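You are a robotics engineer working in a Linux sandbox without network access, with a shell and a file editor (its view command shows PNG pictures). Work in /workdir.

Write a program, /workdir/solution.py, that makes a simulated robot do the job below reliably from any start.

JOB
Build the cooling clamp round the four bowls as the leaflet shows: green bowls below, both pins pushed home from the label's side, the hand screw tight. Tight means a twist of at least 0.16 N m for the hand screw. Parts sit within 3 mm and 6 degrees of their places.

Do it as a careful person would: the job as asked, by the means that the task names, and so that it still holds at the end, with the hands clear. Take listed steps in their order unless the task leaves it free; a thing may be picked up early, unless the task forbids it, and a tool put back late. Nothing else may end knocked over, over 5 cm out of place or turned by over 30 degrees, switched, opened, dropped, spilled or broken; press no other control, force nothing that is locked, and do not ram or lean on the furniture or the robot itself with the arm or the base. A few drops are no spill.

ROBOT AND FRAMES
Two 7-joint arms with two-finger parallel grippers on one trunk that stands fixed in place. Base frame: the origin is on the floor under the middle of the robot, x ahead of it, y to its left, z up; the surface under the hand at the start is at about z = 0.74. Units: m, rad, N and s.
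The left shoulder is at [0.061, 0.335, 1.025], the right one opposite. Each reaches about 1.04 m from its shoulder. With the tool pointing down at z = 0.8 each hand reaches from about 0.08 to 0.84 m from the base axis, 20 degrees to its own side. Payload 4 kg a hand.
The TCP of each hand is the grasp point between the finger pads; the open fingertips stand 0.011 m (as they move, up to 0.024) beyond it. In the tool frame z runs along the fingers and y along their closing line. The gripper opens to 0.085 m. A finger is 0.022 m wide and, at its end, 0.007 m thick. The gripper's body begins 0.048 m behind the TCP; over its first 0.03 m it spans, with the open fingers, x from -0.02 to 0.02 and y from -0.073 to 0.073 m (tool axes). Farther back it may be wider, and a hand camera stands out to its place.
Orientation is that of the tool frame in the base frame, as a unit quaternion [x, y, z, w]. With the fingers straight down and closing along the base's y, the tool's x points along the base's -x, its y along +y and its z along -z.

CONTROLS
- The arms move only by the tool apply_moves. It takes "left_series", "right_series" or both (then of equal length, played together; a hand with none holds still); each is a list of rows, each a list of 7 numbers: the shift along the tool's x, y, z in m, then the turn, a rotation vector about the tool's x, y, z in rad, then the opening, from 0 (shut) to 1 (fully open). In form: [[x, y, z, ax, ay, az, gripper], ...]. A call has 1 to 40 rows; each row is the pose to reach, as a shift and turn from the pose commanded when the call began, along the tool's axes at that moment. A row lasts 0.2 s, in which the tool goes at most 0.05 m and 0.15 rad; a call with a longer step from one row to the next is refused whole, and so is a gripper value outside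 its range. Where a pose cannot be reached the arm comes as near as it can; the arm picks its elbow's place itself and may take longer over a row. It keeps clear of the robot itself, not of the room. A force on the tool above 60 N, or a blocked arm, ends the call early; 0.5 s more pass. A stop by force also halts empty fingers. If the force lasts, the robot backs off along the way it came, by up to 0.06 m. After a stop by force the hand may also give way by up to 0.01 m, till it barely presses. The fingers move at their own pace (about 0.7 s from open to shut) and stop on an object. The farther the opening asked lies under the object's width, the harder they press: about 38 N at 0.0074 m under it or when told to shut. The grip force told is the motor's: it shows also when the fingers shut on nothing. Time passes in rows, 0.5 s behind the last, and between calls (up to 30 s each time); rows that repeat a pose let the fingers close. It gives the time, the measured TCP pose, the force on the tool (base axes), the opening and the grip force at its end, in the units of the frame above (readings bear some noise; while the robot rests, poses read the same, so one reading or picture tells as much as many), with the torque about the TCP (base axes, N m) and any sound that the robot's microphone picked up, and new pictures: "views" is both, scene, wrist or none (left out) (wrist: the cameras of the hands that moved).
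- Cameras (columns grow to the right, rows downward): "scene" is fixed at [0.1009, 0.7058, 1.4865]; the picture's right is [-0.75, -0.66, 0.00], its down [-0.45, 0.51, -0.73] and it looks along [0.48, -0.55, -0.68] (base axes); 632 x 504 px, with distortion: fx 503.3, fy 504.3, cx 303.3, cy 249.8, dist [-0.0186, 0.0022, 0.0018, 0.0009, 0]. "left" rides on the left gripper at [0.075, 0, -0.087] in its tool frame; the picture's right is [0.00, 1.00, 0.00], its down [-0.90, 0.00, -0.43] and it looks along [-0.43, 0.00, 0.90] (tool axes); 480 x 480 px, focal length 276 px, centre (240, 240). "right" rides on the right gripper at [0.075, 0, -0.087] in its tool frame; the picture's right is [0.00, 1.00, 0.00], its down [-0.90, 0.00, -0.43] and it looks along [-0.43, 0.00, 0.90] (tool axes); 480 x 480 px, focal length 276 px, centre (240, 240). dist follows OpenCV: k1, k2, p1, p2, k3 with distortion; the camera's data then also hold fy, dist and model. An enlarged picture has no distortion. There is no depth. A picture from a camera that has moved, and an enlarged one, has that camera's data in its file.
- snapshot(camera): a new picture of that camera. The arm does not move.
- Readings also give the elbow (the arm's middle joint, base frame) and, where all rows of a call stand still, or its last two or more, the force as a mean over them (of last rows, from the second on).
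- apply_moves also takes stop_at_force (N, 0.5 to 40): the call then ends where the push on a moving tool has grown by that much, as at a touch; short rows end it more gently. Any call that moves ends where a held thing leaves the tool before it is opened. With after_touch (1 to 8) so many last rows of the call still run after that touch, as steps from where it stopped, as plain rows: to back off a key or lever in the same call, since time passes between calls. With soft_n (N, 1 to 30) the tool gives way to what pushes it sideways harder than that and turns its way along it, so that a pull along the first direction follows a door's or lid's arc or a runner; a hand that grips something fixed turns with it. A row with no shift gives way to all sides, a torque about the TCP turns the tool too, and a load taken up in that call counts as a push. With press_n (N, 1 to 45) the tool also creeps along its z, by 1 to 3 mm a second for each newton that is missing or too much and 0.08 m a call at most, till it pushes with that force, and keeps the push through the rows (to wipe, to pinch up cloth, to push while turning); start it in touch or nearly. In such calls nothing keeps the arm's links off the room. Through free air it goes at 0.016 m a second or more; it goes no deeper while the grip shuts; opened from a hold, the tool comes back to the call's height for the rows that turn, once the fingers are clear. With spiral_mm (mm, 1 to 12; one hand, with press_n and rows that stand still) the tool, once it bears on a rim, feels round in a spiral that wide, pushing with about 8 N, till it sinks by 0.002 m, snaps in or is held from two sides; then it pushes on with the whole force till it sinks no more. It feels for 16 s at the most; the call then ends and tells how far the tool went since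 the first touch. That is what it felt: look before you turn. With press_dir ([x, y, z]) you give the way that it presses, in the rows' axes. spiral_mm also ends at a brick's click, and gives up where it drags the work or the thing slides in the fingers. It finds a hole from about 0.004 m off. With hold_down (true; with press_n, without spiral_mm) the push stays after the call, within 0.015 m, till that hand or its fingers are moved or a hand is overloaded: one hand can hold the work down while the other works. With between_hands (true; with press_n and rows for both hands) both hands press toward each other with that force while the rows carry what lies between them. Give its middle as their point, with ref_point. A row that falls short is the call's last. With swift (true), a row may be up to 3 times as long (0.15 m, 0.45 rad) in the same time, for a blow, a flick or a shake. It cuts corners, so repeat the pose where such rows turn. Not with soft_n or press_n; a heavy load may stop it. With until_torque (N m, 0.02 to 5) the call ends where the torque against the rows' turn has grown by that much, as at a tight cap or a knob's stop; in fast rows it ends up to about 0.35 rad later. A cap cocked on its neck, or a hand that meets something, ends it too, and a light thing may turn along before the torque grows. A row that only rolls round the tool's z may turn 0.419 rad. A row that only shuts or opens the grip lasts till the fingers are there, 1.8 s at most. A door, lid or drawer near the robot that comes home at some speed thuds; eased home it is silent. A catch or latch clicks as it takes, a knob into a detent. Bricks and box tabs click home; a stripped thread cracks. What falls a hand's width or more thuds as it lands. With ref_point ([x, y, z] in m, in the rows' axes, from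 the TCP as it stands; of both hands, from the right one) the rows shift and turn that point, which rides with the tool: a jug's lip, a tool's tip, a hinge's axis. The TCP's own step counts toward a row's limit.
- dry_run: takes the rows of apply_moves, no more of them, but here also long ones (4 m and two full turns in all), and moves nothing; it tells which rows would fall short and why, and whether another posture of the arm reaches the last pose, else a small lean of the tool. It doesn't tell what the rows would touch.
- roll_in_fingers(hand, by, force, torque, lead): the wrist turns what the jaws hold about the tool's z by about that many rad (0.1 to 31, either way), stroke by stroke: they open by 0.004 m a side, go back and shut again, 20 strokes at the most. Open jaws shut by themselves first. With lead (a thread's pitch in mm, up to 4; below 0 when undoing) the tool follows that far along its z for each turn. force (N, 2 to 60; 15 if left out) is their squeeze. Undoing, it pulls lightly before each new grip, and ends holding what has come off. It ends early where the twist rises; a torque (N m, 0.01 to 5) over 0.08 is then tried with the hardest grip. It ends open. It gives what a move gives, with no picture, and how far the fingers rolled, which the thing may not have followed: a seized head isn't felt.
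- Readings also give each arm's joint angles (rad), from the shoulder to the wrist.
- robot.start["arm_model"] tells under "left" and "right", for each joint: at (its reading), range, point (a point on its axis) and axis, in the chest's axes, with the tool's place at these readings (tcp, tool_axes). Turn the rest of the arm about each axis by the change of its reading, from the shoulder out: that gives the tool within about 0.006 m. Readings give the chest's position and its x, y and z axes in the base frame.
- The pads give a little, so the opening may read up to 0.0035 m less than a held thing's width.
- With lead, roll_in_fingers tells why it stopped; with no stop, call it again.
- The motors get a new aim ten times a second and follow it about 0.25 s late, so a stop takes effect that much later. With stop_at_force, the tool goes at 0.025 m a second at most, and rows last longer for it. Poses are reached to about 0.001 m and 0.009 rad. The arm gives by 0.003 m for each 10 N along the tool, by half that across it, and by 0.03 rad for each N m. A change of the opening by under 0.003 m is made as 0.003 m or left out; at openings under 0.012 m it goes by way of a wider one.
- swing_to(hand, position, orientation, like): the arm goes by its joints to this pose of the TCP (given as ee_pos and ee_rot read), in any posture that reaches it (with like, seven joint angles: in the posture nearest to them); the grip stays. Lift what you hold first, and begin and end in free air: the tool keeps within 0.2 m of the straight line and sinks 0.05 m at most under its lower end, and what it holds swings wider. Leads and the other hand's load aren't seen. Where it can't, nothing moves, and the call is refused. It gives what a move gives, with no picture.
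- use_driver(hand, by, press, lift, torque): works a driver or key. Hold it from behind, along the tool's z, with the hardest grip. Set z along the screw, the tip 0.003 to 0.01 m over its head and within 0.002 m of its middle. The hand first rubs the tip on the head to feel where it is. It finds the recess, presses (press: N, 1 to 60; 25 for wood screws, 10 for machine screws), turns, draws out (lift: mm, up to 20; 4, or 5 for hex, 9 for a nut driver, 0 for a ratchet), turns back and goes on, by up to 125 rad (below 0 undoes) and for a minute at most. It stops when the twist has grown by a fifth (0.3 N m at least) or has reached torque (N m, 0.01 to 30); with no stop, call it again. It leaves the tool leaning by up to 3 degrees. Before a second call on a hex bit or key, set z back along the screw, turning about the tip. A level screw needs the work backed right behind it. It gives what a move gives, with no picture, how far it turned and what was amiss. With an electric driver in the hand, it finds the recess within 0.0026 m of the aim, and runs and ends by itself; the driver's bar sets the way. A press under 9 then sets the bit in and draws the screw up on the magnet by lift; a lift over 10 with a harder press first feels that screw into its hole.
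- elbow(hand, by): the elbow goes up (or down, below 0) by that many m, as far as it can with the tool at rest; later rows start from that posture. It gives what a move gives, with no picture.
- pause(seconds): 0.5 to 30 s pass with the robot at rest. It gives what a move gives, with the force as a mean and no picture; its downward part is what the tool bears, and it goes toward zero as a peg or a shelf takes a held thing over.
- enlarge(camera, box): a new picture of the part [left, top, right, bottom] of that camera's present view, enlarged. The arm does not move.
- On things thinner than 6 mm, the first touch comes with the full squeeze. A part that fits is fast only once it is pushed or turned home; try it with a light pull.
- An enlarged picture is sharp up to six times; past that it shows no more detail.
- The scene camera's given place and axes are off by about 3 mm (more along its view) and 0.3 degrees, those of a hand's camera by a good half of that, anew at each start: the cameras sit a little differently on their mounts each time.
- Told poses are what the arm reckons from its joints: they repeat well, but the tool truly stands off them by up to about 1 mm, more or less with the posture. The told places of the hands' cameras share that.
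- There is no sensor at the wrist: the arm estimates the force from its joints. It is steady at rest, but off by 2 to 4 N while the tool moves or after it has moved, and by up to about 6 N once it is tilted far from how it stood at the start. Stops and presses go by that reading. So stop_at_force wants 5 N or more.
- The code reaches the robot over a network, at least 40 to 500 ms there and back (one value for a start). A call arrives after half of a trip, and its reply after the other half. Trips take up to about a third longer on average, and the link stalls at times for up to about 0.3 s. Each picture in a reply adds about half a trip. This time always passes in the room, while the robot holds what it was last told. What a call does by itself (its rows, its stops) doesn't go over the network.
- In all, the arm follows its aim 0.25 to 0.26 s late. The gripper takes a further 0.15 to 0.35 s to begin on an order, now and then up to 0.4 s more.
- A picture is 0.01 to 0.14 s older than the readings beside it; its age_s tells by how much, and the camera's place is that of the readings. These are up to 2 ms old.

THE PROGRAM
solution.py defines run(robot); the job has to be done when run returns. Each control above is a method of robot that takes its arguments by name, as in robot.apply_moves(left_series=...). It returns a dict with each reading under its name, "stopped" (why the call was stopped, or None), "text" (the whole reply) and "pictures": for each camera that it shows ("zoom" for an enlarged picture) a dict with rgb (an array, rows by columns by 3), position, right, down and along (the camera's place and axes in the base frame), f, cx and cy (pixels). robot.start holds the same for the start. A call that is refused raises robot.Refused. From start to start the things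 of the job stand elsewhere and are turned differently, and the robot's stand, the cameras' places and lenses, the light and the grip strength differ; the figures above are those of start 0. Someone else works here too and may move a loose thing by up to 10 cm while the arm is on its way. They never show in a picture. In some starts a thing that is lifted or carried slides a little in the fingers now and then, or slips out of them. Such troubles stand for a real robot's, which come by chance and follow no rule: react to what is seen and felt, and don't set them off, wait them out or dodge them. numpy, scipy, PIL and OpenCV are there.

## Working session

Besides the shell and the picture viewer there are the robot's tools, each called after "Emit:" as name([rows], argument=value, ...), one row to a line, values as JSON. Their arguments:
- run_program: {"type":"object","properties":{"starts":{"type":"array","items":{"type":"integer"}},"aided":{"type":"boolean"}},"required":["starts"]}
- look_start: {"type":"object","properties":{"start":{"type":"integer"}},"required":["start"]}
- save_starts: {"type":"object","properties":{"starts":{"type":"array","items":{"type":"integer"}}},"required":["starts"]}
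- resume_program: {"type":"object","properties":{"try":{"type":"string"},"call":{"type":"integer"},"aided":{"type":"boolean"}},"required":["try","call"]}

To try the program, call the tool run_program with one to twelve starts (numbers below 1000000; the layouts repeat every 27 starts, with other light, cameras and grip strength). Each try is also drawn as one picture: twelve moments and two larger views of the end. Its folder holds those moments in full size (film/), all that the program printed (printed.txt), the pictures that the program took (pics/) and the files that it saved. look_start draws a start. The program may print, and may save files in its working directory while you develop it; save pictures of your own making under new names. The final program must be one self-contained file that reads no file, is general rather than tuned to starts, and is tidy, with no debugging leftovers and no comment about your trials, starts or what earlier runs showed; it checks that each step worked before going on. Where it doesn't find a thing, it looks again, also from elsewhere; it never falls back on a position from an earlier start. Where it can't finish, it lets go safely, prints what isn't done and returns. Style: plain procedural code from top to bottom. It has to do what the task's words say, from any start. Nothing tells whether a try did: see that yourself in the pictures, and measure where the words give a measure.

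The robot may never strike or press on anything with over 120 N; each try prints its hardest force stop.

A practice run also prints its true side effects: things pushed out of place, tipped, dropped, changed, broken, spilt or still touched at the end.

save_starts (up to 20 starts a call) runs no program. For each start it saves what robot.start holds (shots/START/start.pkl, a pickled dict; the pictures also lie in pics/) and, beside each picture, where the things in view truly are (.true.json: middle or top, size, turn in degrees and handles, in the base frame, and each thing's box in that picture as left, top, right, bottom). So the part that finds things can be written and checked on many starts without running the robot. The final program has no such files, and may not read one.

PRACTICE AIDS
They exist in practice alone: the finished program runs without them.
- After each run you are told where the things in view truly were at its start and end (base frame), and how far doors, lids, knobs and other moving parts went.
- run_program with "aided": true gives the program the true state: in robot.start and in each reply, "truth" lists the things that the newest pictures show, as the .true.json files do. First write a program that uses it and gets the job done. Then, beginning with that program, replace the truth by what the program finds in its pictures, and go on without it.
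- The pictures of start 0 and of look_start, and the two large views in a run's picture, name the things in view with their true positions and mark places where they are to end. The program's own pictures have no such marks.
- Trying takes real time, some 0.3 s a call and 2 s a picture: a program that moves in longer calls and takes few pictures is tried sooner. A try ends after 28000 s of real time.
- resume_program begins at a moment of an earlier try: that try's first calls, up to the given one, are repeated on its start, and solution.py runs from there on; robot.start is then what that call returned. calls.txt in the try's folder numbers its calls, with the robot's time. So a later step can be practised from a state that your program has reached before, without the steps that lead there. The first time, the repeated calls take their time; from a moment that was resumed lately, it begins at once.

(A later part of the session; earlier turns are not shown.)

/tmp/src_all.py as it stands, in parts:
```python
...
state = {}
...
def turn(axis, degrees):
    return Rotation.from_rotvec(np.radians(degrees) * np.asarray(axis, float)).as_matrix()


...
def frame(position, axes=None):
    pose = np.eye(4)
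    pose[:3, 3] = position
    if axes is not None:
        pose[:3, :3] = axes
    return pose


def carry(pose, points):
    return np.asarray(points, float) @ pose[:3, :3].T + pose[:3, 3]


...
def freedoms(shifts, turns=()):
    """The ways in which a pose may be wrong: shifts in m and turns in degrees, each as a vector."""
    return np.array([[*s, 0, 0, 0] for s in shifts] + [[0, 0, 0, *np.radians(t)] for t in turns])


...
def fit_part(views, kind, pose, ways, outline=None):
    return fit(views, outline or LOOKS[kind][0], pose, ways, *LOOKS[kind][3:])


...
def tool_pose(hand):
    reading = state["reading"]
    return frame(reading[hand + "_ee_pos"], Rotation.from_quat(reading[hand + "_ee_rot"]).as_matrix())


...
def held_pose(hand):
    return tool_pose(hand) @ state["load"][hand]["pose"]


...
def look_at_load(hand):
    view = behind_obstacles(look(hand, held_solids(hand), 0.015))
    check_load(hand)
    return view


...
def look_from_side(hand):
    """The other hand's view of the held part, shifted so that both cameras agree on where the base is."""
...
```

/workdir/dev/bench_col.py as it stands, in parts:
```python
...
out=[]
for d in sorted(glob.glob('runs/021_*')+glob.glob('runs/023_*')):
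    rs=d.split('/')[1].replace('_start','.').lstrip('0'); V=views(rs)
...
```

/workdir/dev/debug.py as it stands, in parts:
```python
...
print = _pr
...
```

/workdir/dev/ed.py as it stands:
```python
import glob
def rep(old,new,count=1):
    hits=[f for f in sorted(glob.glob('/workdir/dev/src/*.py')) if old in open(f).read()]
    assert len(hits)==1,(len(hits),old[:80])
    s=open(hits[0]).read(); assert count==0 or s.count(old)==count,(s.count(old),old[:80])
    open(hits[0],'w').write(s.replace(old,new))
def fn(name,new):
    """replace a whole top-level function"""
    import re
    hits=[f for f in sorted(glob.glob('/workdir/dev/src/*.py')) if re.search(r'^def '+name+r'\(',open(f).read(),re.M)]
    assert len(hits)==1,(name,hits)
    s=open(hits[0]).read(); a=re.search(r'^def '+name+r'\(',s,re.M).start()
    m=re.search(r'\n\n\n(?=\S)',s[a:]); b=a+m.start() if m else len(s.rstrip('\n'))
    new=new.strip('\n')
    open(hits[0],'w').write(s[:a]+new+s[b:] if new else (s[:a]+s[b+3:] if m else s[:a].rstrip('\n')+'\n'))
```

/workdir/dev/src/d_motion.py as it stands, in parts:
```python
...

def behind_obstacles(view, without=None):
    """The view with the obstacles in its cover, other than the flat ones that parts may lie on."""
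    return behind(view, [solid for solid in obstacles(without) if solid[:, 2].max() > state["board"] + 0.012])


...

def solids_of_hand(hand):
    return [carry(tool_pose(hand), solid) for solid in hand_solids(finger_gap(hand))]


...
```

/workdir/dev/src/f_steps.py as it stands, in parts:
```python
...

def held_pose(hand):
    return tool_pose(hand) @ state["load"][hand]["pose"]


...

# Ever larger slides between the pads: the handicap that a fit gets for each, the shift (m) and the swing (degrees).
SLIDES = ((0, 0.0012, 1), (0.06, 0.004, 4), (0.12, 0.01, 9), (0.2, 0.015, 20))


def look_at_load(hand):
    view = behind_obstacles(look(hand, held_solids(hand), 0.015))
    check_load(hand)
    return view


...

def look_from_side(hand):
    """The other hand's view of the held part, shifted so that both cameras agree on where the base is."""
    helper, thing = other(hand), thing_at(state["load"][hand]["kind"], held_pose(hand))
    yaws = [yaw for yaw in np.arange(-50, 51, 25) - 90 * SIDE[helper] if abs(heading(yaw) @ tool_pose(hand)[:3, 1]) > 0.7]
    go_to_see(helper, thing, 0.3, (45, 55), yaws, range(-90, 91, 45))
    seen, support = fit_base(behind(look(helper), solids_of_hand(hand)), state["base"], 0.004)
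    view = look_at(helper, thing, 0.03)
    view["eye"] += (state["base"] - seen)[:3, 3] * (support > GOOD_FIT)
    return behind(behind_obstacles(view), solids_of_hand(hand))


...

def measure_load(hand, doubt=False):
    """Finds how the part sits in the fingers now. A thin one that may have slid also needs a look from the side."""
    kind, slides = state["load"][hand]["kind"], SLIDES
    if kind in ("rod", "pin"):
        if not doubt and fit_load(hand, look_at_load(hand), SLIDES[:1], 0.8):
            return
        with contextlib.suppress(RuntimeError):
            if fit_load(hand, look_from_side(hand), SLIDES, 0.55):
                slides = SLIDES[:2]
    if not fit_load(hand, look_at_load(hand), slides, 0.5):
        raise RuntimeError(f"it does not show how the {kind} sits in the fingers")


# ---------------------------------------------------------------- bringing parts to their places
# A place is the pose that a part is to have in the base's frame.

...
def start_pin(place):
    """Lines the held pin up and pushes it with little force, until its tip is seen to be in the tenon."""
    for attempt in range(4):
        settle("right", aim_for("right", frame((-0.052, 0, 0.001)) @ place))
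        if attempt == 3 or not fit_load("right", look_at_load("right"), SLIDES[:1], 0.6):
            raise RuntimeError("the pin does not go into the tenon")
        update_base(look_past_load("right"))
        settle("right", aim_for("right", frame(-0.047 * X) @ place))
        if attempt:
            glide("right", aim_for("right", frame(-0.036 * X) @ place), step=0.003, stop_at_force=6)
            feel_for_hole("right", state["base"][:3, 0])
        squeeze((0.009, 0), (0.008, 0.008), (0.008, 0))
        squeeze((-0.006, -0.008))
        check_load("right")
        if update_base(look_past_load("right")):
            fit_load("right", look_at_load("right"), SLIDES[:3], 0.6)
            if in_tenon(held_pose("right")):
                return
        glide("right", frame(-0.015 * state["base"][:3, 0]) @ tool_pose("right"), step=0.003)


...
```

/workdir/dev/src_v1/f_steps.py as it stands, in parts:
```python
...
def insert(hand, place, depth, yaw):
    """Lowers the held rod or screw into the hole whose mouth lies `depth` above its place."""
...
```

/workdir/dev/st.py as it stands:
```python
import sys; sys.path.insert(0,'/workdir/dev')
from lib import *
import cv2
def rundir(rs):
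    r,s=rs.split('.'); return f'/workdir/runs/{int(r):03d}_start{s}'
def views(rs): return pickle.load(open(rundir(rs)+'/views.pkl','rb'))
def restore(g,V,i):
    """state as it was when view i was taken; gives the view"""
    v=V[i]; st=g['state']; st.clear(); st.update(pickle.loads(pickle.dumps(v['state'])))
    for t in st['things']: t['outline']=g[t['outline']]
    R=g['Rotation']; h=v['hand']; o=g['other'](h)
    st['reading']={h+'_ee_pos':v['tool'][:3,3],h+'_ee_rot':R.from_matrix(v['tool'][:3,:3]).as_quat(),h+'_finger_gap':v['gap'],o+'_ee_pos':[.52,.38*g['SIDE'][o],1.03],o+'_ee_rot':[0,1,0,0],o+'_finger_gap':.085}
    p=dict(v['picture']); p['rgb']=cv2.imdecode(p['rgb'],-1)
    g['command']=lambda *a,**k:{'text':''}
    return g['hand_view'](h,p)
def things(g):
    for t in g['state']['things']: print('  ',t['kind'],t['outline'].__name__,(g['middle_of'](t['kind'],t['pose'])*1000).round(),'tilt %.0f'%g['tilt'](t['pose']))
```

```bash
cd /workdir; cat dev/debug.py; wc dev/mock.py; ls; ls runs 2>/dev/null | tail -30; nproc; free -g
```

```text
# ===== development wrapper (not part of the final program) =====
import pickle as _pk, time as _tm, traceback as _tb, sys as _sys
_LOG = open('log.txt', 'w'); _V = []; _N = [0]
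_NAME = {'base':'clamp base','rod':'guide rod','green bowl':'green foil bowl','gold bowl':'gold foil bowl','former':'wooden former','yoke':'yoke bar','pin':'locking pin','screw':'hand screw'}
_CEN = {'base':(0,0,.053),'rod':(0,0,.0375),'green bowl':(0,0,-.0155),'gold bowl':(0,0,-.0155),'former':(0,0,-.028),'yoke':(0,0,-.007),'pin':(0,0,-.016),'screw':(0,0,-.021)}
def _f(v, k=1000, d=1): return '[' + ' '.join(f'{x*k:.{d}f}' for x in np.ravel(v)) + ']'
def _log(*a):
    print(f"{_N[0]:3d} {state.get('reading',{}).get('time',0):6.1f}", *a, file=_LOG); _LOG.flush()
def _who(n=2, d=3):
    f = _sys._getframe(n); out = []
    while f and len(out) < d:
        if not f.f_code.co_name.startswith(('_', '<')): out.append(f.f_code.co_name)
        f = f.f_back
    return '<'.join(out)
_truth = [[]]; _LIMIT = 950
_command = command
def _cmd(name, **a):
    _N[0] += 1
    if _N[0] > _LIMIT: raise SystemError('call limit')
    r = _command(name, **a)
    if r.get('truth'): _truth[0] = r['truth']
    if name in ('snapshot', 'enlarge'): return r
    extra = [l for l in r['text'].split('\n') if l and not l.startswith(('left_','right_','chest','time','truth','every row','left joints','right joints'))]
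    if name == 'dry_run':
        if extra: _log('dry', extra)
        return r
    h = a.get('hand') or ('left' if 'left_series' in a else 'right')
    t = tool_pose(h)
    _log(h[0].upper(), _who(), len(a.get(h+'_series', ())), _f(t[:3,3]), 'yaw %.0f' % lean_and_yaw(h, t)[1], 'F', _f(force_on(h),1), 'gap %.1f/%.0f' % (finger_gap(h)*1000, r[h+'_grip_force']), ('J' + _f(r[h+'_joint angles'],1,1)) if 'travel' in _who() or name != 'apply_moves' else '', ('!! %s' % extra) if extra else '')
    if 'left_series' in a and 'right_series' in a:
        _log('R', '(both)', _f(tool_pose('right')[:3,3]), 'F', _f(force_on('right'),1), 'gap %.1f' % (finger_gap('right')*1000))
        if _SPY:
            _N[0] += 1; T = _command('snapshot', camera='scene').get('truth') or []
            _log('   truth', [(t['name'][-4:], _f(t['centre'],1000,0), t['yaw'], t['tilt']) for t in T if t['name'] in ('clamp base', 'locking pin')])
    return r
_SPY = False
command = _cmd
_hand_view = hand_view
def _hv(hand, picture):
    v = _hand_view(hand, picture); v['id'] = len(_V); v['truth'] = _truth[0]
    _V.append(dict(picture={k: (cv2.imencode('.png', x)[1] if k == 'rgb' else x) for k, x in picture.items()}, hand=hand, tool=tool_pose(hand), gap=finger_gap(hand), truth=_truth[0], who=_who(2, 5), call=_N[0], fits=[],
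                   state=_pk.loads(_pk.dumps({k: ([{a: (b.__name__ if callable(b) else b) for a, b in t.items() if a != 'views'} for t in x] if k == 'things' else x) for k, x in state.items() if k not in ('robot', 'reading')}))))
    return v
hand_view = _hv
_fit_part = fit_part
def _fp(views, kind, pose, ways, outline=None):
    p, s = _fit_part(views, kind, pose, ways, outline)
    c = carry(p, _CEN[kind]); T = [t for t in views[-1].get('truth') or [] if t['name'] == _NAME[kind]]
    e = ''
    if T:
        t = min(T, key=lambda t: np.linalg.norm(c - t['centre'])); e = f"err {_f(c - t['centre'])} truth {_f(t['centre'],1000,0)} y{t['yaw']:.0f} t{t['tilt']}"
    who = _who(2, 4)
    if not (who.startswith('measure<take_stock') and views[-1]['f'] < 280 ):
        _log('   fit', kind, who, 'v', [v.get('id') for v in views], 'sup %.2f' % s, 'moved', _f(p[:3,3] - pose[:3,3]), '%.1fdeg' % np.degrees(Rotation.from_matrix(p[:3,:3] @ pose[:3,:3].T).magnitude()), 'tilt %.1f' % tilt(p), e)
    for v in views:
        if 'id' in v: _V[v['id']]['fits'].append((kind, (outline or LOOKS[kind][0]).__name__, pose, p, s, ways, who))
    return p, s
fit_part = _fp
_CK = {}
def _snap(): return _pk.loads(_pk.dumps({k: ([{a: (b.__name__ if callable(b) else b) for a, b in t.items()} for t in x] if k == 'things' else {a: b for a, b in x.items() if a not in ('pictures', 'truth')} if k == 'reading' else x) for k, x in state.items() if k != 'robot'}))
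_build_in = build_in
def _bi(kind, place, put):
    name = next(s[0] for s in STEPS if s[2] is place)
    _CK[_N[0]] = (name, _snap()); _pk.dump(_CK, open('ck.pkl', 'wb'))
    _log('=====', name); _STEP[0] = name
    r = _build_in(kind, place, put)
    _log('===== result', name, r)
    return r
build_in = _bi; _STEP = [None]
_print = print
def _pr(*a, **k):
    if 'file' not in k: _log('PRINT', *a)
    _print(*a, **k)
print = _pr
_run = run
def run(robot):
    t0 = _tm.time(); c0 = _tm.process_time()
    try: _run(robot)
    except Exception:
        _log(_tb.format_exc()); _print(_tb.format_exc()[-600:])
    _log('END real %.0f cpu %.0f views %d' % (_tm.time() - t0, _tm.process_time() - c0, len(_V)))
    _pk.dump(_V, open('views.pkl', 'wb'))
  75  314 5487 dev/mock.py
__pycache__
dev
mont.py
pics
runs
shots
solution.py
start0
summ.py
019_start1
019_start2
019_start3
019_start4
020_start10
020_start11
020_start12
020_start13
020_start14
020_start17
020_start3
020_start5
020_start6
020_start7
020_start8
020_start9
021_start1
021_start10
021_start12
021_start13
021_start14
021_start15
021_start16
021_start17
021_start18
021_start2
021_start4
021_start8
022_start12
023_start12
2
               total        used        free      shared  buff/cache   available
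Mem:               3           0           2           0           0           3
Swap:              0           0           0
```

```bash
cd /workdir; grep -n "PRINT" runs/021_start15/log.txt runs/021_start13/log.txt | cut -c1-160; grep -n "fit_load" runs/021_start15/log.txt | head -40 | cut -c1-220
```

```text
runs/021_start15/log.txt:94: 90  127.2 PRINT Trying again: the rod does not show at its place.
runs/021_start15/log.txt:121:115  188.3 PRINT Trying again: the fingers did not get hold of the rod.
runs/021_start15/log.txt:133:128  207.5 PRINT Trying again: the fingers did not get hold of the rod.
runs/021_start15/log.txt:146:142  228.3 PRINT Trying again: the fingers did not get hold of the rod.
runs/021_start15/log.txt:159:156  248.7 PRINT Trying again: the fingers did not get hold of the rod.
runs/021_start15/log.txt:171:169  267.3 PRINT Trying again: the fingers did not get hold of the rod.
runs/021_start15/log.txt:184:183  287.5 PRINT Trying again: the fingers did not get hold of the rod.
runs/021_start15/log.txt:196:196  306.9 PRINT Trying again: the fingers did not get hold of the rod.
runs/021_start15/log.txt:208:209  326.3 PRINT Trying again: the fingers did not get hold of the rod.
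runs/021_start15/log.txt:221:223  346.6 PRINT Trying again: the fingers did not get hold of the rod.
runs/021_start15/log.txt:234:237  367.1 PRINT Trying again: the fingers did not get hold of the rod.
runs/021_start15/log.txt:247:251  386.8 PRINT Trying again: the fingers did not get hold of the rod.
runs/021_start15/log.txt:250:252  391.7 PRINT Not done: rod 2, rod 3, rod 4, bowl 1, bowl 2, bowl 3, bowl 4, former, yoke, pin 1, pin 2, hand screw, tightening 
runs/021_start13/log.txt:212:217  320.8 PRINT Trying again: it does not show how the gold bowl sits in the fingers.
runs/021_start13/log.txt:219:221  322.7 PRINT Trying again: it does not show how the gold bowl sits in the fingers.
runs/021_start13/log.txt:226:225  324.5 PRINT Trying again: it does not show how the gold bowl sits in the fingers.
runs/021_start13/log.txt:461:461  696.1 PRINT Trying again: the pin has slipped out of the fingers.
runs/021_start13/log.txt:483:483  730.2 PRINT Trying again: the fingers did not get hold of the pin.
runs/021_start13/log.txt:524:527  804.3 PRINT Trying again: the fingers did not get hold of the pin.
runs/021_start13/log.txt:540:544  832.8 PRINT Trying again: the fingers did not get hold of the pin.
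runs/021_start13/log.txt:556:561  860.2 PRINT Trying again: the fingers did not get hold of the pin.
runs/021_start13/log.txt:572:578  887.5 PRINT Trying again: the fingers did not get hold of the pin.
runs/021_start13/log.txt:588:595  914.8 PRINT Trying again: the fingers did not get hold of the pin.
runs/021_start13/log.txt:603:611  945.0 PRINT Trying again: the fingers did not get hold of the pin.
runs/021_start13/log.txt:619:628  972.4 PRINT Trying again: the fingers did not get hold of the pin.
runs/021_start13/log.txt:635:645  999.5 PRINT Trying again: the fingers did not get hold of the pin.
runs/021_start13/log.txt:639:647 1007.3 PRINT Not done: pin 2, hand screw, tightening the hand screw.
40: 38   54.4    fit rod fit_load<measure_load<hover<put_rod v [22] sup 0.96 moved [1.1 0.1 0.9] 0.5deg tilt 0.4 err [0.8 -0.7 -1.2] truth [596 29 839] y-80 t0
43: 41   56.9    fit rod fit_load<measure_load<thread_on<put_rod v [23] sup 0.96 moved [-0.1 0.2 0.0] 0.3deg tilt 0.3 err [1.7 -0.7 -1.2] truth [595 29 832] y-80 t1
68: 68   98.5    fit rod fit_load<measure_load<hover<put_rod v [32] sup 0.54 moved [-0.7 0.0 -0.1] 0.3deg tilt 1.5 err [-3.2 3.2 17.0] truth [599 121 820] y-99 t9
71: 72  104.6    fit rod fit_load<measure_load<hover<put_rod v [34] sup 0.15 moved [-0.1 0.0 0.0] 0.0deg tilt 0.0 err [-7.1 1.4 17.1] truth [602 129 820] y-107 t15
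72: 72  104.6    fit rod fit_load<measure_load<hover<put_rod v [34] sup 0.40 moved [1.6 -0.1 -5.5] 1.1deg tilt 1.1 err [-4.8 1.2 11.6] truth [602 129 820] y-107 t15
73: 72  104.6    fit rod fit_load<measure_load<hover<put_rod v [34] sup 0.67 moved [13.4 -2.3 -1.3] 14.7deg tilt 14.8 err [-3.1 0.7 14.6] truth [602 129 820] y-107 t15
74: 72  104.6    fit rod fit_load<measure_load<hover<put_rod v [34] sup 0.73 moved [18.0 -3.1 -15.8] 20.5deg tilt 20.5 err [-2.0 0.5 -1.0] truth [602 129 820] y-107 t15
75: 73  104.6    fit rod fit_load<measure_load<hover<put_rod v [35] sup 0.61 moved [-0.7 0.3 -0.0] 0.6deg tilt 0.5 err [-7.5 1.5 17.1] truth [602 129 820] y-107 t15
76: 73  104.6    fit rod fit_load<measure_load<hover<put_rod v [35] sup 0.71 moved [3.5 -0.7 1.3] 1.1deg tilt 1.2 err [-4.3 0.8 18.5] truth [602 129 820] y-107 t15
77: 73  104.6    fit rod fit_load<measure_load<hover<put_rod v [35] sup 0.83 moved [8.5 -1.7 -5.1] 1.9deg tilt 1.9 err [2.7 -0.6 12.0] truth [602 129 820] y-107 t15
78: 73  104.6    fit rod fit_load<measure_load<hover<put_rod v [35] sup 0.78 moved [23.1 -4.4 -3.7] 3.6deg tilt 3.7 err [13.7 -2.6 13.3] truth [602 129 820] y-107 t15
82: 78  113.4    fit rod fit_load<measure_load<hover<put_rod v [37] sup 0.93 moved [-0.3 -0.6 0.1] 0.6deg tilt 0.5 err [1.2 0.5 12.2] truth [595 131 825] y-47 t17
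85: 81  115.9    fit rod fit_load<measure_load<thread_on<put_rod v [38] sup 0.96 moved [0.3 0.4 0.1] 0.2deg tilt 0.4 err [1.2 1.0 11.4] truth [596 131 823] y-47 t18
```

```bash
cd /workdir; grep -n "fit_load" runs/021_start13/log.txt | grep bowl | head -40 | cut -c1-220; cat dev/lib.py; cat dev/views.py
```

```text
148:154  221.7    fit green bowl fit_load<measure_load<hover<put_bowl v [58] sup 1.00 moved [-0.4 0.2 -0.5] 0.6deg tilt 0.3 err [1.1 0.4 -1.4] truth [545 32 865] y-110 t1
151:157  224.3    fit green bowl fit_load<measure_load<put_bowl<build_in v [59] sup 1.00 moved [0.2 -0.0 -0.0] 0.0deg tilt 0.2 err [0.6 0.7 -1.2] truth [544 29 836] y-110 t1
177:185  269.1    fit green bowl fit_load<measure_load<hover<put_bowl v [67] sup 0.95 moved [-1.0 0.7 0.5] 0.3deg tilt 0.3 err [1.0 0.9 0.4] truth [543 30 865] y-165 t2
180:188  271.7    fit green bowl fit_load<measure_load<put_bowl<build_in v [68] sup 0.89 moved [-0.2 -0.1 0.5] 0.1deg tilt 0.3 err [-0.1 1.0 0.4] truth [545 29 836] y-165 t1
181:188  271.7    fit green bowl fit_load<measure_load<put_bowl<build_in v [68] sup 0.84 moved [-0.7 -0.4 0.9] 0.2deg tilt 0.1 err [-0.6 0.6 0.8] truth [545 29 836] y-165 t1
208:217  320.8    fit gold bowl fit_load<measure_load<hover<put_bowl v [76] sup 0.25 moved [1.1 -0.1 1.0] 0.9deg tilt 1.1 err [-0.4 2.1 12.2] truth [548 28 853] y-46 t8
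209:217  320.8    fit gold bowl fit_load<measure_load<hover<put_bowl v [76] sup 0.45 moved [1.1 -1.8 -2.0] 2.5deg tilt 2.3 err [-1.1 0.6 9.2] truth [548 28 853] y-46 t8
210:217  320.8    fit gold bowl fit_load<measure_load<hover<put_bowl v [76] sup 0.44 moved [0.3 1.8 -0.8] 7.7deg tilt 5.9 err [-2.1 5.3 10.4] truth [548 28 853] y-46 t8
211:217  320.8    fit gold bowl fit_load<measure_load<hover<put_bowl v [76] sup 0.45 moved [0.9 -1.5 -1.1] 4.1deg tilt 3.0 err [-1.3 1.2 10.1] truth [548 28 853] y-46 t8
215:221  322.7    fit gold bowl fit_load<measure_load<hover<put_bowl v [78] sup 0.45 moved [0.1 -0.8 -0.6] 3.9deg tilt 3.2 err [-2.6 1.3 10.8] truth [547 29 853] y-46 t9
216:221  322.7    fit gold bowl fit_load<measure_load<hover<put_bowl v [78] sup 0.46 moved [0.7 -2.8 -0.8] 2.1deg tilt 2.0 err [-1.9 -1.1 10.6] truth [547 29 853] y-46 t9
217:221  322.7    fit gold bowl fit_load<measure_load<hover<put_bowl v [78] sup 0.46 moved [1.3 -0.5 -1.3] 4.4deg tilt 3.6 err [-1.5 1.7 10.1] truth [547 29 853] y-46 t9
218:221  322.7    fit gold bowl fit_load<measure_load<hover<put_bowl v [78] sup 0.48 moved [1.1 -1.1 -1.0] 4.8deg tilt 3.5 err [-1.7 1.1 10.4] truth [547 29 853] y-46 t9
222:225  324.5    fit gold bowl fit_load<measure_load<hover<put_bowl v [80] sup 0.30 moved [0.7 0.1 0.7] 3.5deg tilt 3.8 err [-1.6 1.8 12.0] truth [546 29 854] y-47 t9
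223:225  324.5    fit gold bowl fit_load<measure_load<hover<put_bowl v [80] sup 0.44 moved [1.2 -2.1 -1.0] 2.1deg tilt 2.2 err [-0.5 0.2 10.2] truth [546 29 854] y-47 t9
224:225  324.5    fit gold bowl fit_load<measure_load<hover<put_bowl v [80] sup 0.46 moved [1.1 -0.7 -1.4] 4.4deg tilt 3.7 err [-0.8 2.0 9.8] truth [546 29 854] y-47 t9
225:225  324.5    fit gold bowl fit_load<measure_load<hover<put_bowl v [80] sup 0.48 moved [0.7 -0.8 -0.9] 5.8deg tilt 4.2 err [-1.3 2.1 10.3] truth [546 29 854] y-47 t9
253:255  375.7    fit gold bowl fit_load<measure_load<hover<put_bowl v [88] sup 0.96 moved [-0.7 0.5 0.1] 1.0deg tilt 0.8 err [0.7 0.7 -0.4] truth [543 30 865] y-66 t1
255:257  377.4    fit gold bowl fit_load<measure_load<put_bowl<build_in v [89] sup 0.88 moved [-0.5 0.2 0.3] 0.1deg tilt 0.1 err [0.5 0.9 0.1] truth [544 30 836] y-66 t1
256:257  377.4    fit gold bowl fit_load<measure_load<put_bowl<build_in v [89] sup 0.88 moved [-1.1 -0.2 0.7] 0.3deg tilt 0.4 err [-0.2 0.5 0.5] truth [544 30 836] y-66 t1
284:287  432.0    fit gold bowl fit_load<measure_load<hover<put_bowl v [97] sup 0.58 moved [-1.0 0.8 -1.2] 2.7deg tilt 2.7 err [-0.8 1.3 2.7] truth [545 30 860] y-6 t4
285:287  432.0    fit gold bowl fit_load<measure_load<hover<put_bowl v [97] sup 0.58 moved [-0.7 1.2 -1.1] 2.7deg tilt 2.9 err [-0.5 1.9 2.7] truth [545 30 860] y-6 t4
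286:287  432.0    fit gold bowl fit_load<measure_load<hover<put_bowl v [97] sup 0.83 moved [4.9 2.6 -6.9] 1.8deg tilt 2.0 err [5.1 2.5 -3.0] truth [545 30 860] y-6 t4
287:287  432.0    fit gold bowl fit_load<measure_load<hover<put_bowl v [97] sup 0.90 moved [1.3 1.6 -5.1] 2.4deg tilt 2.5 err [1.3 1.5 -1.2] truth [545 30 860] y-6 t4
290:291  433.9    fit gold bowl fit_load<measure_load<hover<put_bowl v [99] sup 0.89 moved [0.1 -0.0 0.2] 0.2deg tilt 0.5 err [4.7 1.7 -1.4] truth [540 29 867] y-6 t2
291:291  433.9    fit gold bowl fit_load<measure_load<hover<put_bowl v [99] sup 0.89 moved [-0.1 -0.1 0.4] 0.2deg tilt 0.5 err [4.4 1.6 -1.3] truth [540 29 867] y-6 t2
294:294  436.5    fit gold bowl fit_load<measure_load<put_bowl<build_in v [100] sup 0.87 moved [-0.1 -0.0 -0.2] 0.1deg tilt 0.5 err [4.7 2.4 -2.8] truth [540 28 838] y-6 t2
295:294  436.5    fit gold bowl fit_load<measure_load<put_bowl<build_in v [100] sup 0.87 moved [-0.2 -0.0 -0.1] 0.1deg tilt 0.5 err [4.7 2.4 -2.7] truth [540 28 838] y-6 t2
296:294  436.5    fit gold bowl fit_load<measure_load<put_bowl<build_in v [100] sup 0.90 moved [-4.3 -1.2 1.7] 0.8deg tilt 0.7 err [0.4 1.1 -0.9] truth [540 28 838] y-6 t2
import glob,json,pickle,sys,os
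import numpy as np
from PIL import Image, ImageDraw
def load(parts='abc'):
    g={}
    src=''.join(open(f).read() for f in sorted(glob.glob('/workdir/dev/src/*.py')) if parts is None or os.path.basename(f)[0] in parts)
    open('/tmp/src_all.py','w').write(src)
    exec(compile(src,'/tmp/src_all.py','exec'),g); return g
def shot(s,h):
    st=pickle.load(open(f'/workdir/shots/{s}/start.pkl','rb'))
    T=json.load(open(f'/workdir/shots/{s}/pics/000_{h}.true.json'))['things']
    return st,st['pictures'][h],T
def draw(g,view,items,k=2,gain=1.0,box=None):
    c=view['colour']; G=c[...,0]-(c[...,1]+c[...,2])/3
    rgb=np.clip((np.exp(np.dstack([G+c[...,1],G,G+c[...,2]])+5.1)-8)*gain,0,255).astype(np.uint8)
    im=Image.fromarray(rgb); o=np.zeros(2)
    if box is not None: im=im.crop(box); o=np.array(box[:2])
    im=im.resize((int(im.size[0]*k),int(im.size[1]*k)),Image.BICUBIC); d=ImageDraw.Draw(im)
    for outline,pose,col in items:
        rows=outline(g['carry'](np.linalg.inv(pose),view['eye'])); P=g['carry'](pose,rows[:,:3])
        P=P[g['visible'](view,P,g['project'](view,P))]
        for u,v in (g['project'](view,P)+0.5-o)*k: d.ellipse([u-1,v-1,u+1,v+1],fill=col)
    return im
def montage(ims,cols,out='/tmp/a.png',labels=None):
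    w=max(i.size[0] for i in ims);h=max(i.size[1] for i in ims)
    M=Image.new('RGB',(w*cols,h*((len(ims)+cols-1)//cols)))
    for i,im in enumerate(ims):
        M.paste(im,(w*(i%cols),h*(i//cols)))
        if labels: ImageDraw.Draw(M).text((w*(i%cols)+3,h*(i//cols)+3),labels[i],fill=(255,255,0))
    M.save(out)
np.set_printoptions(precision=4,suppress=True,linewidth=180)
def residuals(g,view,outline,pose,reach=6,faint=0.05):
    """per point offset (mm, along image normal = outward) ; nan if unseen"""
    rows=outline(g['carry'](np.linalg.inv(pose),view['eye'])); P=g['carry'](pose,rows[:,:3]); px=g['project'](view,P)
    d=g['unit'](g['project'](view,P+1e-4*rows[:,3:6]@pose[:3,:3].T)-px); n=d[:,::-1]*[-1,1]
    c,step=g['edge_profiles'](view,px,n,rows[:,6:],reach); r=np.arange(len(c))
    pk=np.argmax(c*np.exp(-0.5*((np.arange(33)-16)/7.)**2),1).clip(1,31); b,t,a=(c[r,pk+k] for k in(-1,0,1))
    off=(pk-16+(0.5*(a-b)/np.maximum(2*t-a-b,1e-6)).clip(-1,1))*step*np.linalg.norm(P-view['eye'],axis=1)/view['f']*1000
    ok=(t>faint)&g['visible'](view,P,px)
    return np.where(ok,off,np.nan)
def calib(g,s,h):
    st,p,T=shot(s,h)
    tool=g['frame'](st[h+'_ee_pos'],g['Rotation'].from_quat(st[h+'_ee_rot']).as_matrix())
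    grey=g['grey_level'](p['rgb']); v=g['make_view'](p,grey,np.zeros(3))
    pose,sup=g['fit']([v],g['pads_outline'],tool,g['freedoms'](0.005*np.eye(3),[0.5*v['axes'][2]]))
    return grey, v['axes']@(tool[:3,3]-pose[:3,3])
def old(g,f,h,cache={}):
    if h not in cache: cache[h]=calib(g,0,h)
    grey,off=cache[h]; p=pickle.load(open('/workdir/runs/'+f+'.pkl','rb'))
    v=g['make_view'](p,grey,np.array([p['right'],p['down'],p['along']]).T@off); v['raw']=p
    return v
def shape_fit(g,mk,q,data,sig=0.0005,iters=5,reach_mm=2.0,ways=None,prior=2.0):
    """data: list of (view,pose). Fits q (m) and per-view pose shifts."""
    q=np.array(q,float); poses=[p.copy() for v,p in data]; q0=q.copy()
    ways=g['freedoms'](sig*np.eye(3),[0.2*np.array([0,0,1.])]) if ways is None else ways; tot=np.zeros((len(data),len(ways)))
    for it in range(iters):
        A=[];b=[]
        for i,(v,_) in enumerate(data):
            pose=poses[i]; o=mk(q); eye=g['carry'](np.linalg.inv(pose),v['eye']); rows=o(eye); P=g['carry'](pose,rows[:,:3]); px=g['project'](v,P)
            dist=np.linalg.norm(P-v['eye'],axis=1); k=dist/v['f']*1000
            r=residuals(g,v,o,pose,reach=max(4,reach_mm/np.median(k)*(1 if it<3 else .6)))
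            d=g['unit'](g['project'](v,P+1e-4*rows[:,3:6]@pose[:3,:3].T)-px); n=d[:,::-1]*[-1,1]
            J=np.zeros((len(r),len(q)+len(data)*len(ways)))
            for j in range(len(q)):
                dq=np.zeros(len(q));dq[j]=1e-6
                J[:,j]=((g['project'](v,g['carry'](pose,mk(q+dq)(eye)[:,:3]))-px)*n).sum(1)*k*1000
            for j,w in enumerate(ways):
                J[:,len(q)+i*len(ways)+j]=((g['project'](v,g['carry'](g['nudged'](pose,.01*w),rows[:,:3]))-px)*n).sum(1)*k*100
            ok=np.isfinite(r); A.append(J[ok]);b.append(r[ok])
        A=np.vstack(A);b=np.concatenate(b); x=np.zeros(A.shape[1])
        pr=np.r_[np.full(len(q),1/prior**2),np.ones(tot.size)]; x0=np.r_[(q-q0)*1000,tot.ravel()]
        for _ in range(8):
            w=1/(1+((b-A@x)/0.25)**2)/0.3**2
            x=np.linalg.solve(A.T*w@A+np.diag(pr),A.T*w@b-pr*x0)
        q+=x[:len(q)]/1000; m=x[len(q):].reshape(tot.shape); tot+=m
        poses=[g['nudged'](p,mm@ways) for p,mm in zip(poses,m)]
    print('q mm',(q*1000).round(2),'med res',np.median(np.abs(b-A@x)).round(3)); print('  shifts',[((p[:3,3]-d[1][:3,3])*1000).round(1).tolist() for p,d in zip(poses,data)])
    return q,poses
"""python3 dev/views.py run ids... [k=0.8] [cols=4] : draws saved views with their last fits"""
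import sys; sys.path.insert(0,'/workdir/dev')
from lib import *
import cv2
def get(g,run):
    run=str(run); d=glob.glob(f"/workdir/runs/{int(run.split('.')[0]):03d}_start{(run.split('.')+['*'])[1]}")[0]
    return pickle.load(open(d+'/views.pkl','rb'))
def restore(g,r):
    st=g['state']; st.clear(); st.update(pickle.loads(pickle.dumps(r['state'])))
    for t in st['things']: t['outline']=g[t['outline']]
    h=r['hand']; st['reading']={h+'_ee_pos':r['tool'][:3,3],h+'_ee_rot':g['Rotation'].from_matrix(r['tool'][:3,:3]).as_quat(),h+'_finger_gap':r['gap']}
    p=dict(r['picture']); p['rgb']=cv2.imdecode(p['rgb'],1)
    v=g['hand_view'](h,p); v['truth']=r['truth']; return v
if __name__=='__main__':
    g=load(None); o=dict(a.split('=') for a in sys.argv[1:] if '=' in a); A=[a for a in sys.argv[1:] if '=' not in a]
    ims=[];lab=[];C={}
    for a in A[1:] if ':' not in A[0] else A:
        run,i=(a.split(':') if ':' in a else (A[0],a))
        if run not in C: C[run]=get(g,run)
        r=C[run][int(i)]; v=restore(g,r)
        fits=r['fits'] if o.get('all') else list({(f[0],tuple(np.round(f[3][:3,3]/.03))):f for f in r['fits']}.values())
        if o.get('raw'): fits=[]
        if o.get('cover'): v['colour']=v['colour']+(v['cover']>0)[...,None]*np.float32([.3,0,.5])
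        ims.append(draw(g,v,[(g[f[1]],f[3],('cyan' if f[0] in('yoke',) else 'red') if f[4]>.6 else 'magenta') for f in fits if f[1] in g],k=float(o.get('k',.8))));lab.append(f"{run}:{i} {r['who'][:48]}")
    montage(ims,min(len(ims),int(o.get('cols',4))),labels=lab)
```

```bash
cd /workdir; cat > /tmp/e1.py <<'EOF'
import sys; sys.path.insert(0,'/workdir/dev')
from ed import *
rep('''# Ever larger slides between the pads: the handicap that a fit gets for each, the shift (m) and the swing (degrees).
SLIDES = ((0, 0.0012, 1), (0.06, 0.004, 4), (0.12, 0.01, 9), (0.2, 0.015, 20))
''','''# Ever larger slides between the pads. Each has a handicap, the drop (m) and the swing (degrees) from which
# the fit starts, and the shift and the swing that it may add.
SLIDES = [(0, 0, 0, 0.0012, 1), (0.06, 0, 0, 0.004, 4), (0.12, 0, 0, 0.009, 9)] + [
    (0.15, drop, swing, 0.004, 5) for drop in (0, 0.008, 0.016, 0.024) for swing in range(-24, 25, 12)]
''')
fn('fit_load','''
def fit_load(hand, views, slides, needed):
    """Takes the held part's pose from the views, with as small a slide as will do. Tells whether it shows there."""
    load, tool, supposed = state["load"][hand], tool_pose(hand), held_pose(hand)
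    kind, (x, y, z), pads = load["kind"], tool[:3, :3].T, carry(tool, 0.012 * Z)
    best = needed
    for handicap, drop, swung, shift, swing in slides:
        if best < 1 - handicap:
            pose = frame(pads + drop * (y[2] * y - Z), turn(y, swung)) @ frame(-pads) @ supposed
            turns = {"screw": [15 * pose[:3, 2]], "yoke": [0.5 * Z], "former": [x], "pin": [Z], "rod": [0.5 * x]}
            ways = freedoms([shift * x, shift * z, (0.002 if "bowl" in kind else 0.0005) * y],
                            [swing * y] + turns.get(kind, [(1 + swing) * x, 3 * z]))
            ways[:, :3] += np.cross(ways[:, 3:], pose[:3, 3] - pads)
            pose, support = fit_part(views, kind, pose, ways)
            if support - handicap > best:
                best, load["pose"] = support - handicap, np.linalg.inv(tool) @ pose
    return best > needed
''')
fn('measure_load','''
def measure_load(hand, doubt=False):
    """Finds how the part sits in the fingers now. A thin one that may have slid also needs a look from the side."""
    kind, views = state["load"][hand]["kind"], []
    if kind in ("rod", "pin"):
        if not doubt and fit_load(hand, [look_at_load(hand)], SLIDES[:1], 0.8):
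            return
        with contextlib.suppress(RuntimeError):
            views.append(look_from_side(hand))
    views.append(look_at_load(hand))
    if not fit_load(hand, views, SLIDES, 0.5):
        raise RuntimeError(f"it does not show how the {kind} sits in the fingers")
    if len(views) > 1:
        fit_load(hand, views[1:], SLIDES[:1], 0.5)
''')
rep('fit_load("right", look_at_load("right"), SLIDES[:1], 0.6)','fit_load("right", [look_at_load("right")], SLIDES[:1], 0.6)')
rep('fit_load("right", look_at_load("right"), SLIDES[:3], 0.6)','fit_load("right", [look_at_load("right")], SLIDES[:3], 0.6)')
EOF
python3 /tmp/e1.py
cat > /tmp/t2.py <<'EOF'
import sys,time; sys.path.insert(0,'/workdir/dev')
from st import *
g=load(None); carry=g['carry']
NAME={'rod':'guide rod','green bowl':'green foil bowl','gold bowl':'gold foil bowl','former':'wooden former','yoke':'yoke bar','pin':'locking pin','screw':'hand screw'}
CEN={'rod':(0,0,.0375),'green bowl':(0,0,-.0155),'gold bowl':(0,0,-.0155),'former':(0,0,-.028),'yoke':(0,0,-.007),'pin':(0,0,-.016),'screw':(0,0,-.021)}
R=g['Rotation']
def rest(V,i):
    return restore(g,V,i)
out={}
for d in sorted(glob.glob('runs/021_*')):
    rs=d.split('/')[1].replace('_start','.').lstrip('0'); V=views(rs)
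    for i,r in enumerate(V):
        if 'look_at_load' in r['who'] and 'measure_load' in r['who'] and r['fits']:
            h=r['hand']; vs=[]
            side='look_from_side' in V[i-1]['who']
            if side:
                vb=rest(V,i-2); v1=rest(V,i-1); pre=pickle.loads(pickle.dumps(g['state']['load'][h]))
                f=[f for f in V[i-2]['fits'] if f[0]=='base'][0]
                if f[4]>.7: v1['eye']=v1['eye']+(f[2]-f[3])[:3,3]
            v=rest(V,i); kind=g['state']['load'][h]['kind']
            if side:
                g['state']['load'][h]=pre
                vs.append(g['behind'](g['behind_obstacles'](v1),g['solids_of_hand'](h)))
            elif kind in('rod','pin'): continue
            vs.append(g['behind_obstacles'](v))
            old=max(r['fits'],key=lambda f:f[4])
            sup=[]; FP=g['fit_part']
            def m(*a,**k): x=FP(*a,**k); sup.append(x[1]); return x
            g['fit_part']=m; t0=time.time(); p0=g['held_pose'](h); ok=g['fit_load'](h,vs,g['SLIDES'],.5)
            c1=carry(g['held_pose'](h),CEN[kind])
            if side: g['fit_load'](h,vs[1:],g['SLIDES'][:1],.5)
            g['fit_part']=FP; p=g['held_pose'](h); c=carry(p,CEN[kind])
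            T=min([t for t in r['truth'] if t['name']==NAME[kind]],key=lambda t:np.linalg.norm(c-t['centre']),default=None)
            if T is None: continue
            e=(c-T['centre'])*1000; out.setdefault(kind,[]).append(e)
            if np.abs(e).max()>2.5 or not ok or len(sup)>3+side: print(rs,i,kind,'side' if side else '',ok,len(sup),np.round(sup[:3],2),'max %.2f'%max(sup),'tilt %.0f'%g['tilt'](p),T['tilt'],'err',e.round(1),'1st',((c1-T['centre'])*1000).round(1) if side else '','moved',((c-carry(p0,CEN[kind]))*1000).round(1),'%.1fs'%(time.time()-t0))
for k,e in out.items(): print(k,len(e),np.mean(e,0).round(1),np.std(e,0).round(1))
EOF
python3 /tmp/t2.py
```

```text
21.10 59 green bowl  True 2 [0.91 0.93] max 0.93 tilt 0 1 err [ 2.5  1.3 -0.5] 1st  moved [ 0.1 -0.2  0.1] 0.0s
21.10 86 gold bowl  True 2 [0.88 0.87] max 0.88 tilt 0 2 err [ 2.6  1.3 -0.7] 1st  moved [-0.3  0.   0. ] 0.0s
21.10 118 pin side True 24 [0.85 0.84 0.84] max 0.90 tilt 90 1 err [ 2.3 -0.4  0.8] 1st [ 2.2 -0.4  0.4] moved [-0.1 -0.1  1.6] 0.6s
21.10 159 pin side True 4 [0.65 0.93 0.94] max 0.97 tilt 98 8 err [2.7 0.5 0.1] 1st [2.6 0.6 0.3] moved [1.3 0.1 2.9] 0.1s
21.13 68 green bowl  True 23 [0.84 0.84 0.86] max 0.91 tilt 0 1 err [-0.   0.9  0.6] 1st  moved [-0.1 -0.2  0.6] 0.3s
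21.13 76 gold bowl  True 23 [0.43 0.46 0.71] max 0.93 tilt 7 8 err [-0.   1.5 -0.3] 1st  moved [  1.7  -0.5 -11.5] 0.3s
21.13 78 gold bowl  True 23 [0.39 0.47 0.67] max 0.93 tilt 8 9 err [-0.5  1.  -0.1] 1st  moved [  1.8  -0.4 -11.5] 0.3s
21.13 80 gold bowl  True 23 [0.43 0.46 0.69] max 0.93 tilt 8 9 err [ 0.3  1.3 -0.3] 1st  moved [  1.7  -0.7 -11.5] 0.3s
21.13 99 gold bowl  True 2 [0.89 0.89] max 0.89 tilt 0 2 err [ 4.7  1.7 -1.5] 1st  moved [0.2 0.  0.2] 0.0s
21.13 100 gold bowl  True 3 [0.87 0.89 0.9 ] max 0.90 tilt 0 2 err [ 4.7  2.4 -2.8] 1st  moved [-0.1  0.  -0.2] 0.0s
21.15 35 rod side True 24 [0.44 0.59 0.66] max 1.00 tilt 16 15 err [ 1.6 -0.5 -1.1] 1st [ 1.  -0.3 -0.8] moved [  8.7  -1.9 -18.3] 0.6s
21.16 59 green bowl  True 23 [0.85 0.87 0.89] max 0.89 tilt 0 1 err [ 1.1 -0.9 -0.5] 1st  moved [-0.3 -0.2 -0.1] 0.3s
21.16 69 green bowl  True 23 [0.79 0.89 0.89] max 0.89 tilt 1 1 err [-1.1 -0.8  0.3] 1st  moved [-1.6 -1.5  0.9] 0.3s
21.16 78 gold bowl  True 23 [0.8  0.8  0.84] max 0.84 tilt 0 1 err [ 0.1  0.4 -0.2] 1st  moved [-0.3  0.2 -0.1] 0.3s
21.16 88 gold bowl  True 23 [0.84 0.84 0.84] max 0.84 tilt 0 1 err [ 1.2 -0.2 -0. ] 1st  moved [0.2 0.2 0.5] 0.3s
21.16 113 yoke  True 23 [0.68 0.7  0.7 ] max 0.70 tilt 0 179 err [-0.5 -0.9  0.4] 1st  moved [ 0.   0.  -0.1] 0.4s
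21.16 114 yoke  True 23 [0.69 0.68 0.68] max 0.69 tilt 0 178 err [-0.5 -0.7  1.2] 1st  moved [0.1 0.2 0.4] 0.4s
21.18 25 rod side True 24 [0.47 0.72 0.82] max 0.84 tilt 0 0 err [  0.2  -0.  -16.3] 1st [ -0.1  -0.1 -15.9] moved [  4.    0.7 -10.4] 0.5s
21.18 39 rod side True 24 [0.54 0.7  0.69] max 0.79 tilt 5 0 err [ 4.3 -0.5 -1.2] 1st [ 4.8 -0.6 -1.2] moved [ 0.9 -0.1 -5.1] 0.5s
21.18 45 rod side True 24 [0.67 0.81 0.85] max 0.98 tilt 3 5 err [-2.1  1.  -0.8] 1st [-2.2  1.1 -0.8] moved [-1.9  0.3 -5.1] 0.5s
21.18 80 green bowl  True 23 [0.4  0.7  0.87] max 0.93 tilt 2 2 err [ 4.3  2.  -0.9] 1st  moved [-2.5 12.5  2.1] 0.3s
21.18 109 former  True 23 [0.74 0.88 0.96] max 0.96 tilt 0 1 err [ 0.4 -0.5  0.8] 1st  moved [ 4.3 -0.   2.5] 0.3s
21.18 125 yoke  True 23 [0.67 0.9  0.88] max 0.93 tilt 0 1 err [-0.1  1.1  0.5] 1st  moved [0.  2.5 1.1] 0.3s
21.18 138 pin side True 24 [0.45 0.43 0.94] max 0.94 tilt 90 1 err [ 1.2  0.1 -0.1] 1st [ 1.5  0.1 -0. ] moved [ 2.6 -0.1 13. ] 0.6s
21.4 91 gold bowl  True 23 [0.23 0.54 0.71] max 0.73 tilt 4 45 err [-85.5 -71.6  67.3] 1st  moved [ 1.5  1.3 -8. ] 0.3s
21.4 93 gold bowl  True 23 [0.2  0.5  0.62] max 0.72 tilt 2 45 err [-83.6 -71.9  65.4] 1st  moved [ 4.1  2.6 -9.8] 0.3s
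21.4 95 gold bowl  True 23 [0.27 0.54 0.71] max 0.71 tilt 4 45 err [-86.  -72.3  67.5] 1st  moved [ 1.8  1.6 -8.1] 0.3s
21.4 110 gold bowl  True 23 [0.78 0.74 0.73] max 0.80 tilt 2 3 err [0.3 1.2 0.3] 1st  moved [-0.3 -0.2 -0.8] 0.3s
21.4 111 gold bowl  True 23 [0.76 0.78 0.74] max 0.83 tilt 0 1 err [-0.2  0.2  0. ] 1st  moved [-0.1 -0.1 -0.1] 0.3s
21.8 157 pin side True 24 [0.77 0.87 0.88] max 0.88 tilt 88 2 err [-0.1  0.5 -0. ] 1st [-0.5  0.5  0.1] moved [-0.9  0.1  0.8] 0.6s
green bowl 37 [ 0.9  0.8 -0.4] [1.  0.7 0.8]
gold bowl 41 [-5.3 -4.6  4.4] [22.4 19.  17.5]
former 27 [-0.4 -0.1  0.2] [0.5 0.4 0.5]
yoke 13 [0.2 0.5 0.5] [0.5 0.7 0.5]
pin 11 [1.4 0.4 0. ] [0.9 0.3 0.3]
screw 8 [ 1.1 -0.3 -0.6] [0.5 0.3 0.8]
rod 4 [ 1.   0.  -4.8] [2.3 0.6 6.6]
```

```bash
cd /workdir; grep -n "v \[2[2-9]\]\|v \[3[6-9]\]\|INJECT" runs/021_start18/log.txt | cut -c1-200 | head -40; python3 dev/views.py 21.18:24 21.18:25 21.18:38 21.18:39 21.4:91 21.4:90 k=0.9 cols=3
```

```text
38: 35   58.4 INJECT slide s12/5
41: 38   61.9    fit rod fit_load<measure_load<hover<put_rod v [22] sup 0.78 moved [3.1 0.1 0.3] 1.1deg tilt 11.0 err [-1.7 -0.8 -5.2] truth [596 29 839] y-80 t0
43: 41   69.0    fit base fit_base<look_from_side<measure_load<hover v [23] sup 0.98 moved [-0.6 0.9 -0.9] 0.1deg tilt 0.0 err [-0.7 0.5 -0.3] truth [545 80 815] y-90 t0
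44: 42   69.0    fit rod fit_load<measure_load<hover<put_rod v [24] sup 0.27 moved [0.5 0.0 0.5] 0.1deg tilt 12.1 err [-3.3 -0.6 -5.4] truth [596 29 839] y-80 t0
45: 42   69.0    fit rod fit_load<measure_load<hover<put_rod v [24] sup 0.83 moved [10.5 2.1 -10.3] 10.7deg tilt 1.5 err [-0.1 0.1 -15.3] truth [596 29 839] y-80 t0
46: 42   69.0    fit rod fit_load<measure_load<hover<put_rod v [24] sup 0.97 moved [11.2 2.0 6.7] 11.6deg tilt 0.5 err [-0.0 -0.1 1.7] truth [596 29 839] y-80 t0
47: 43   69.0    fit rod fit_load<measure_load<hover<put_rod v [25] sup 0.87 moved [1.3 0.4 -1.5] 0.9deg tilt 0.6 err [0.8 -0.0 0.2] truth [596 29 839] y-80 t0
48: 43   69.0    fit rod fit_load<measure_load<hover<put_rod v [25] sup 0.89 moved [2.2 0.5 -2.5] 0.5deg tilt 1.0 err [2.3 0.2 -0.8] truth [596 29 839] y-80 t0
51: 47   76.7    fit base fit_base<update_base<hover<put_rod v [26] sup 0.90 moved [-0.2 0.4 -0.1] 0.2deg tilt 0.0 err [-0.3 0.0 0.4] truth [545 80 815] y-90 t0
52: 48   76.7    fit rod fit_load<measure_load<hover<put_rod v [27] sup 0.98 moved [0.1 0.1 -0.2] 0.3deg tilt 0.1 err [1.0 0.3 -0.7] truth [596 28 838] y-80 t1
54: 50   78.8    fit rod fit_load<measure_load<thread_on<put_rod v [28] sup 0.98 moved [-0.1 0.0 -0.0] 0.3deg tilt 0.2 err [0.9 -0.4 -0.9] truth [595 29 832] y-80 t1
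61: 58   93.4    fit base fit_base<update_base<inspect<build_in v [29] sup 0.98 moved [0.2 0.1 0.3] 0.0deg tilt 0.0 err [-0.1 0.1 0.7] truth [545 80 815] y-90 t0
77: 74  121.9 INJECT slide s-8/-6
80: 77  126.5    fit rod fit_load<measure_load<hover<put_rod v [36] sup 0.70 moved [-1.2 0.0 -0.3] 0.7deg tilt 7.0 err [2.8 -0.3 4.9] truth [597 133 839] y-100 t0
82: 80  131.7    fit base fit_base<look_from_side<measure_load<hover v [37] sup 0.87 moved [-0.6 -0.9 -1.2] 0.1deg tilt 0.0 err [-0.6 -0.8 -0.8] truth [545 80 815] y-90 t0
83: 81  131.7    fit rod fit_load<measure_load<hover<put_rod v [38] sup 0.43 moved [0.8 -0.0 -0.1] 0.2deg tilt 7.9 err [4.1 -0.4 3.7] truth [597 133 840] y-100 t0
84: 81  131.7    fit rod fit_load<measure_load<hover<put_rod v [38] sup 0.58 moved [-7.3 1.3 0.5] 7.3deg tilt 0.5 err [0.8 0.1 4.7] truth [597 133 840] y-100 t0
85: 81  131.7    fit rod fit_load<measure_load<hover<put_rod v [38] sup 0.71 moved [-7.8 1.4 0.3] 8.7deg tilt 1.0 err [1.2 0.0 4.5] truth [597 133 840] y-100 t0
86: 81  131.7    fit rod fit_load<measure_load<hover<put_rod v [38] sup 0.62 moved [-7.8 1.4 6.2] 8.7deg tilt 1.0 err [1.3 -0.0 10.5] truth [597 133 840] y-100 t0
87: 82  131.7    fit rod fit_load<measure_load<hover<put_rod v [39] sup 0.56 moved [-0.3 -0.0 -0.1] 0.4deg tilt 1.3 err [1.1 -0.1 4.4] truth [597 133 840] y-100 t0
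88: 82  131.7    fit rod fit_load<measure_load<hover<put_rod v [39] sup 0.74 moved [-3.3 0.6 -0.6] 3.9deg tilt 4.8 err [0.4 0.4 3.9] truth [597 133 840] y-100 t0
211:210  359.7 INJECT slide s10/4
327:327  565.4 INJECT slide s10/3
383:374  638.3 INJECT slide s5/2
418:407  693.5 INJECT slide s15/4
```

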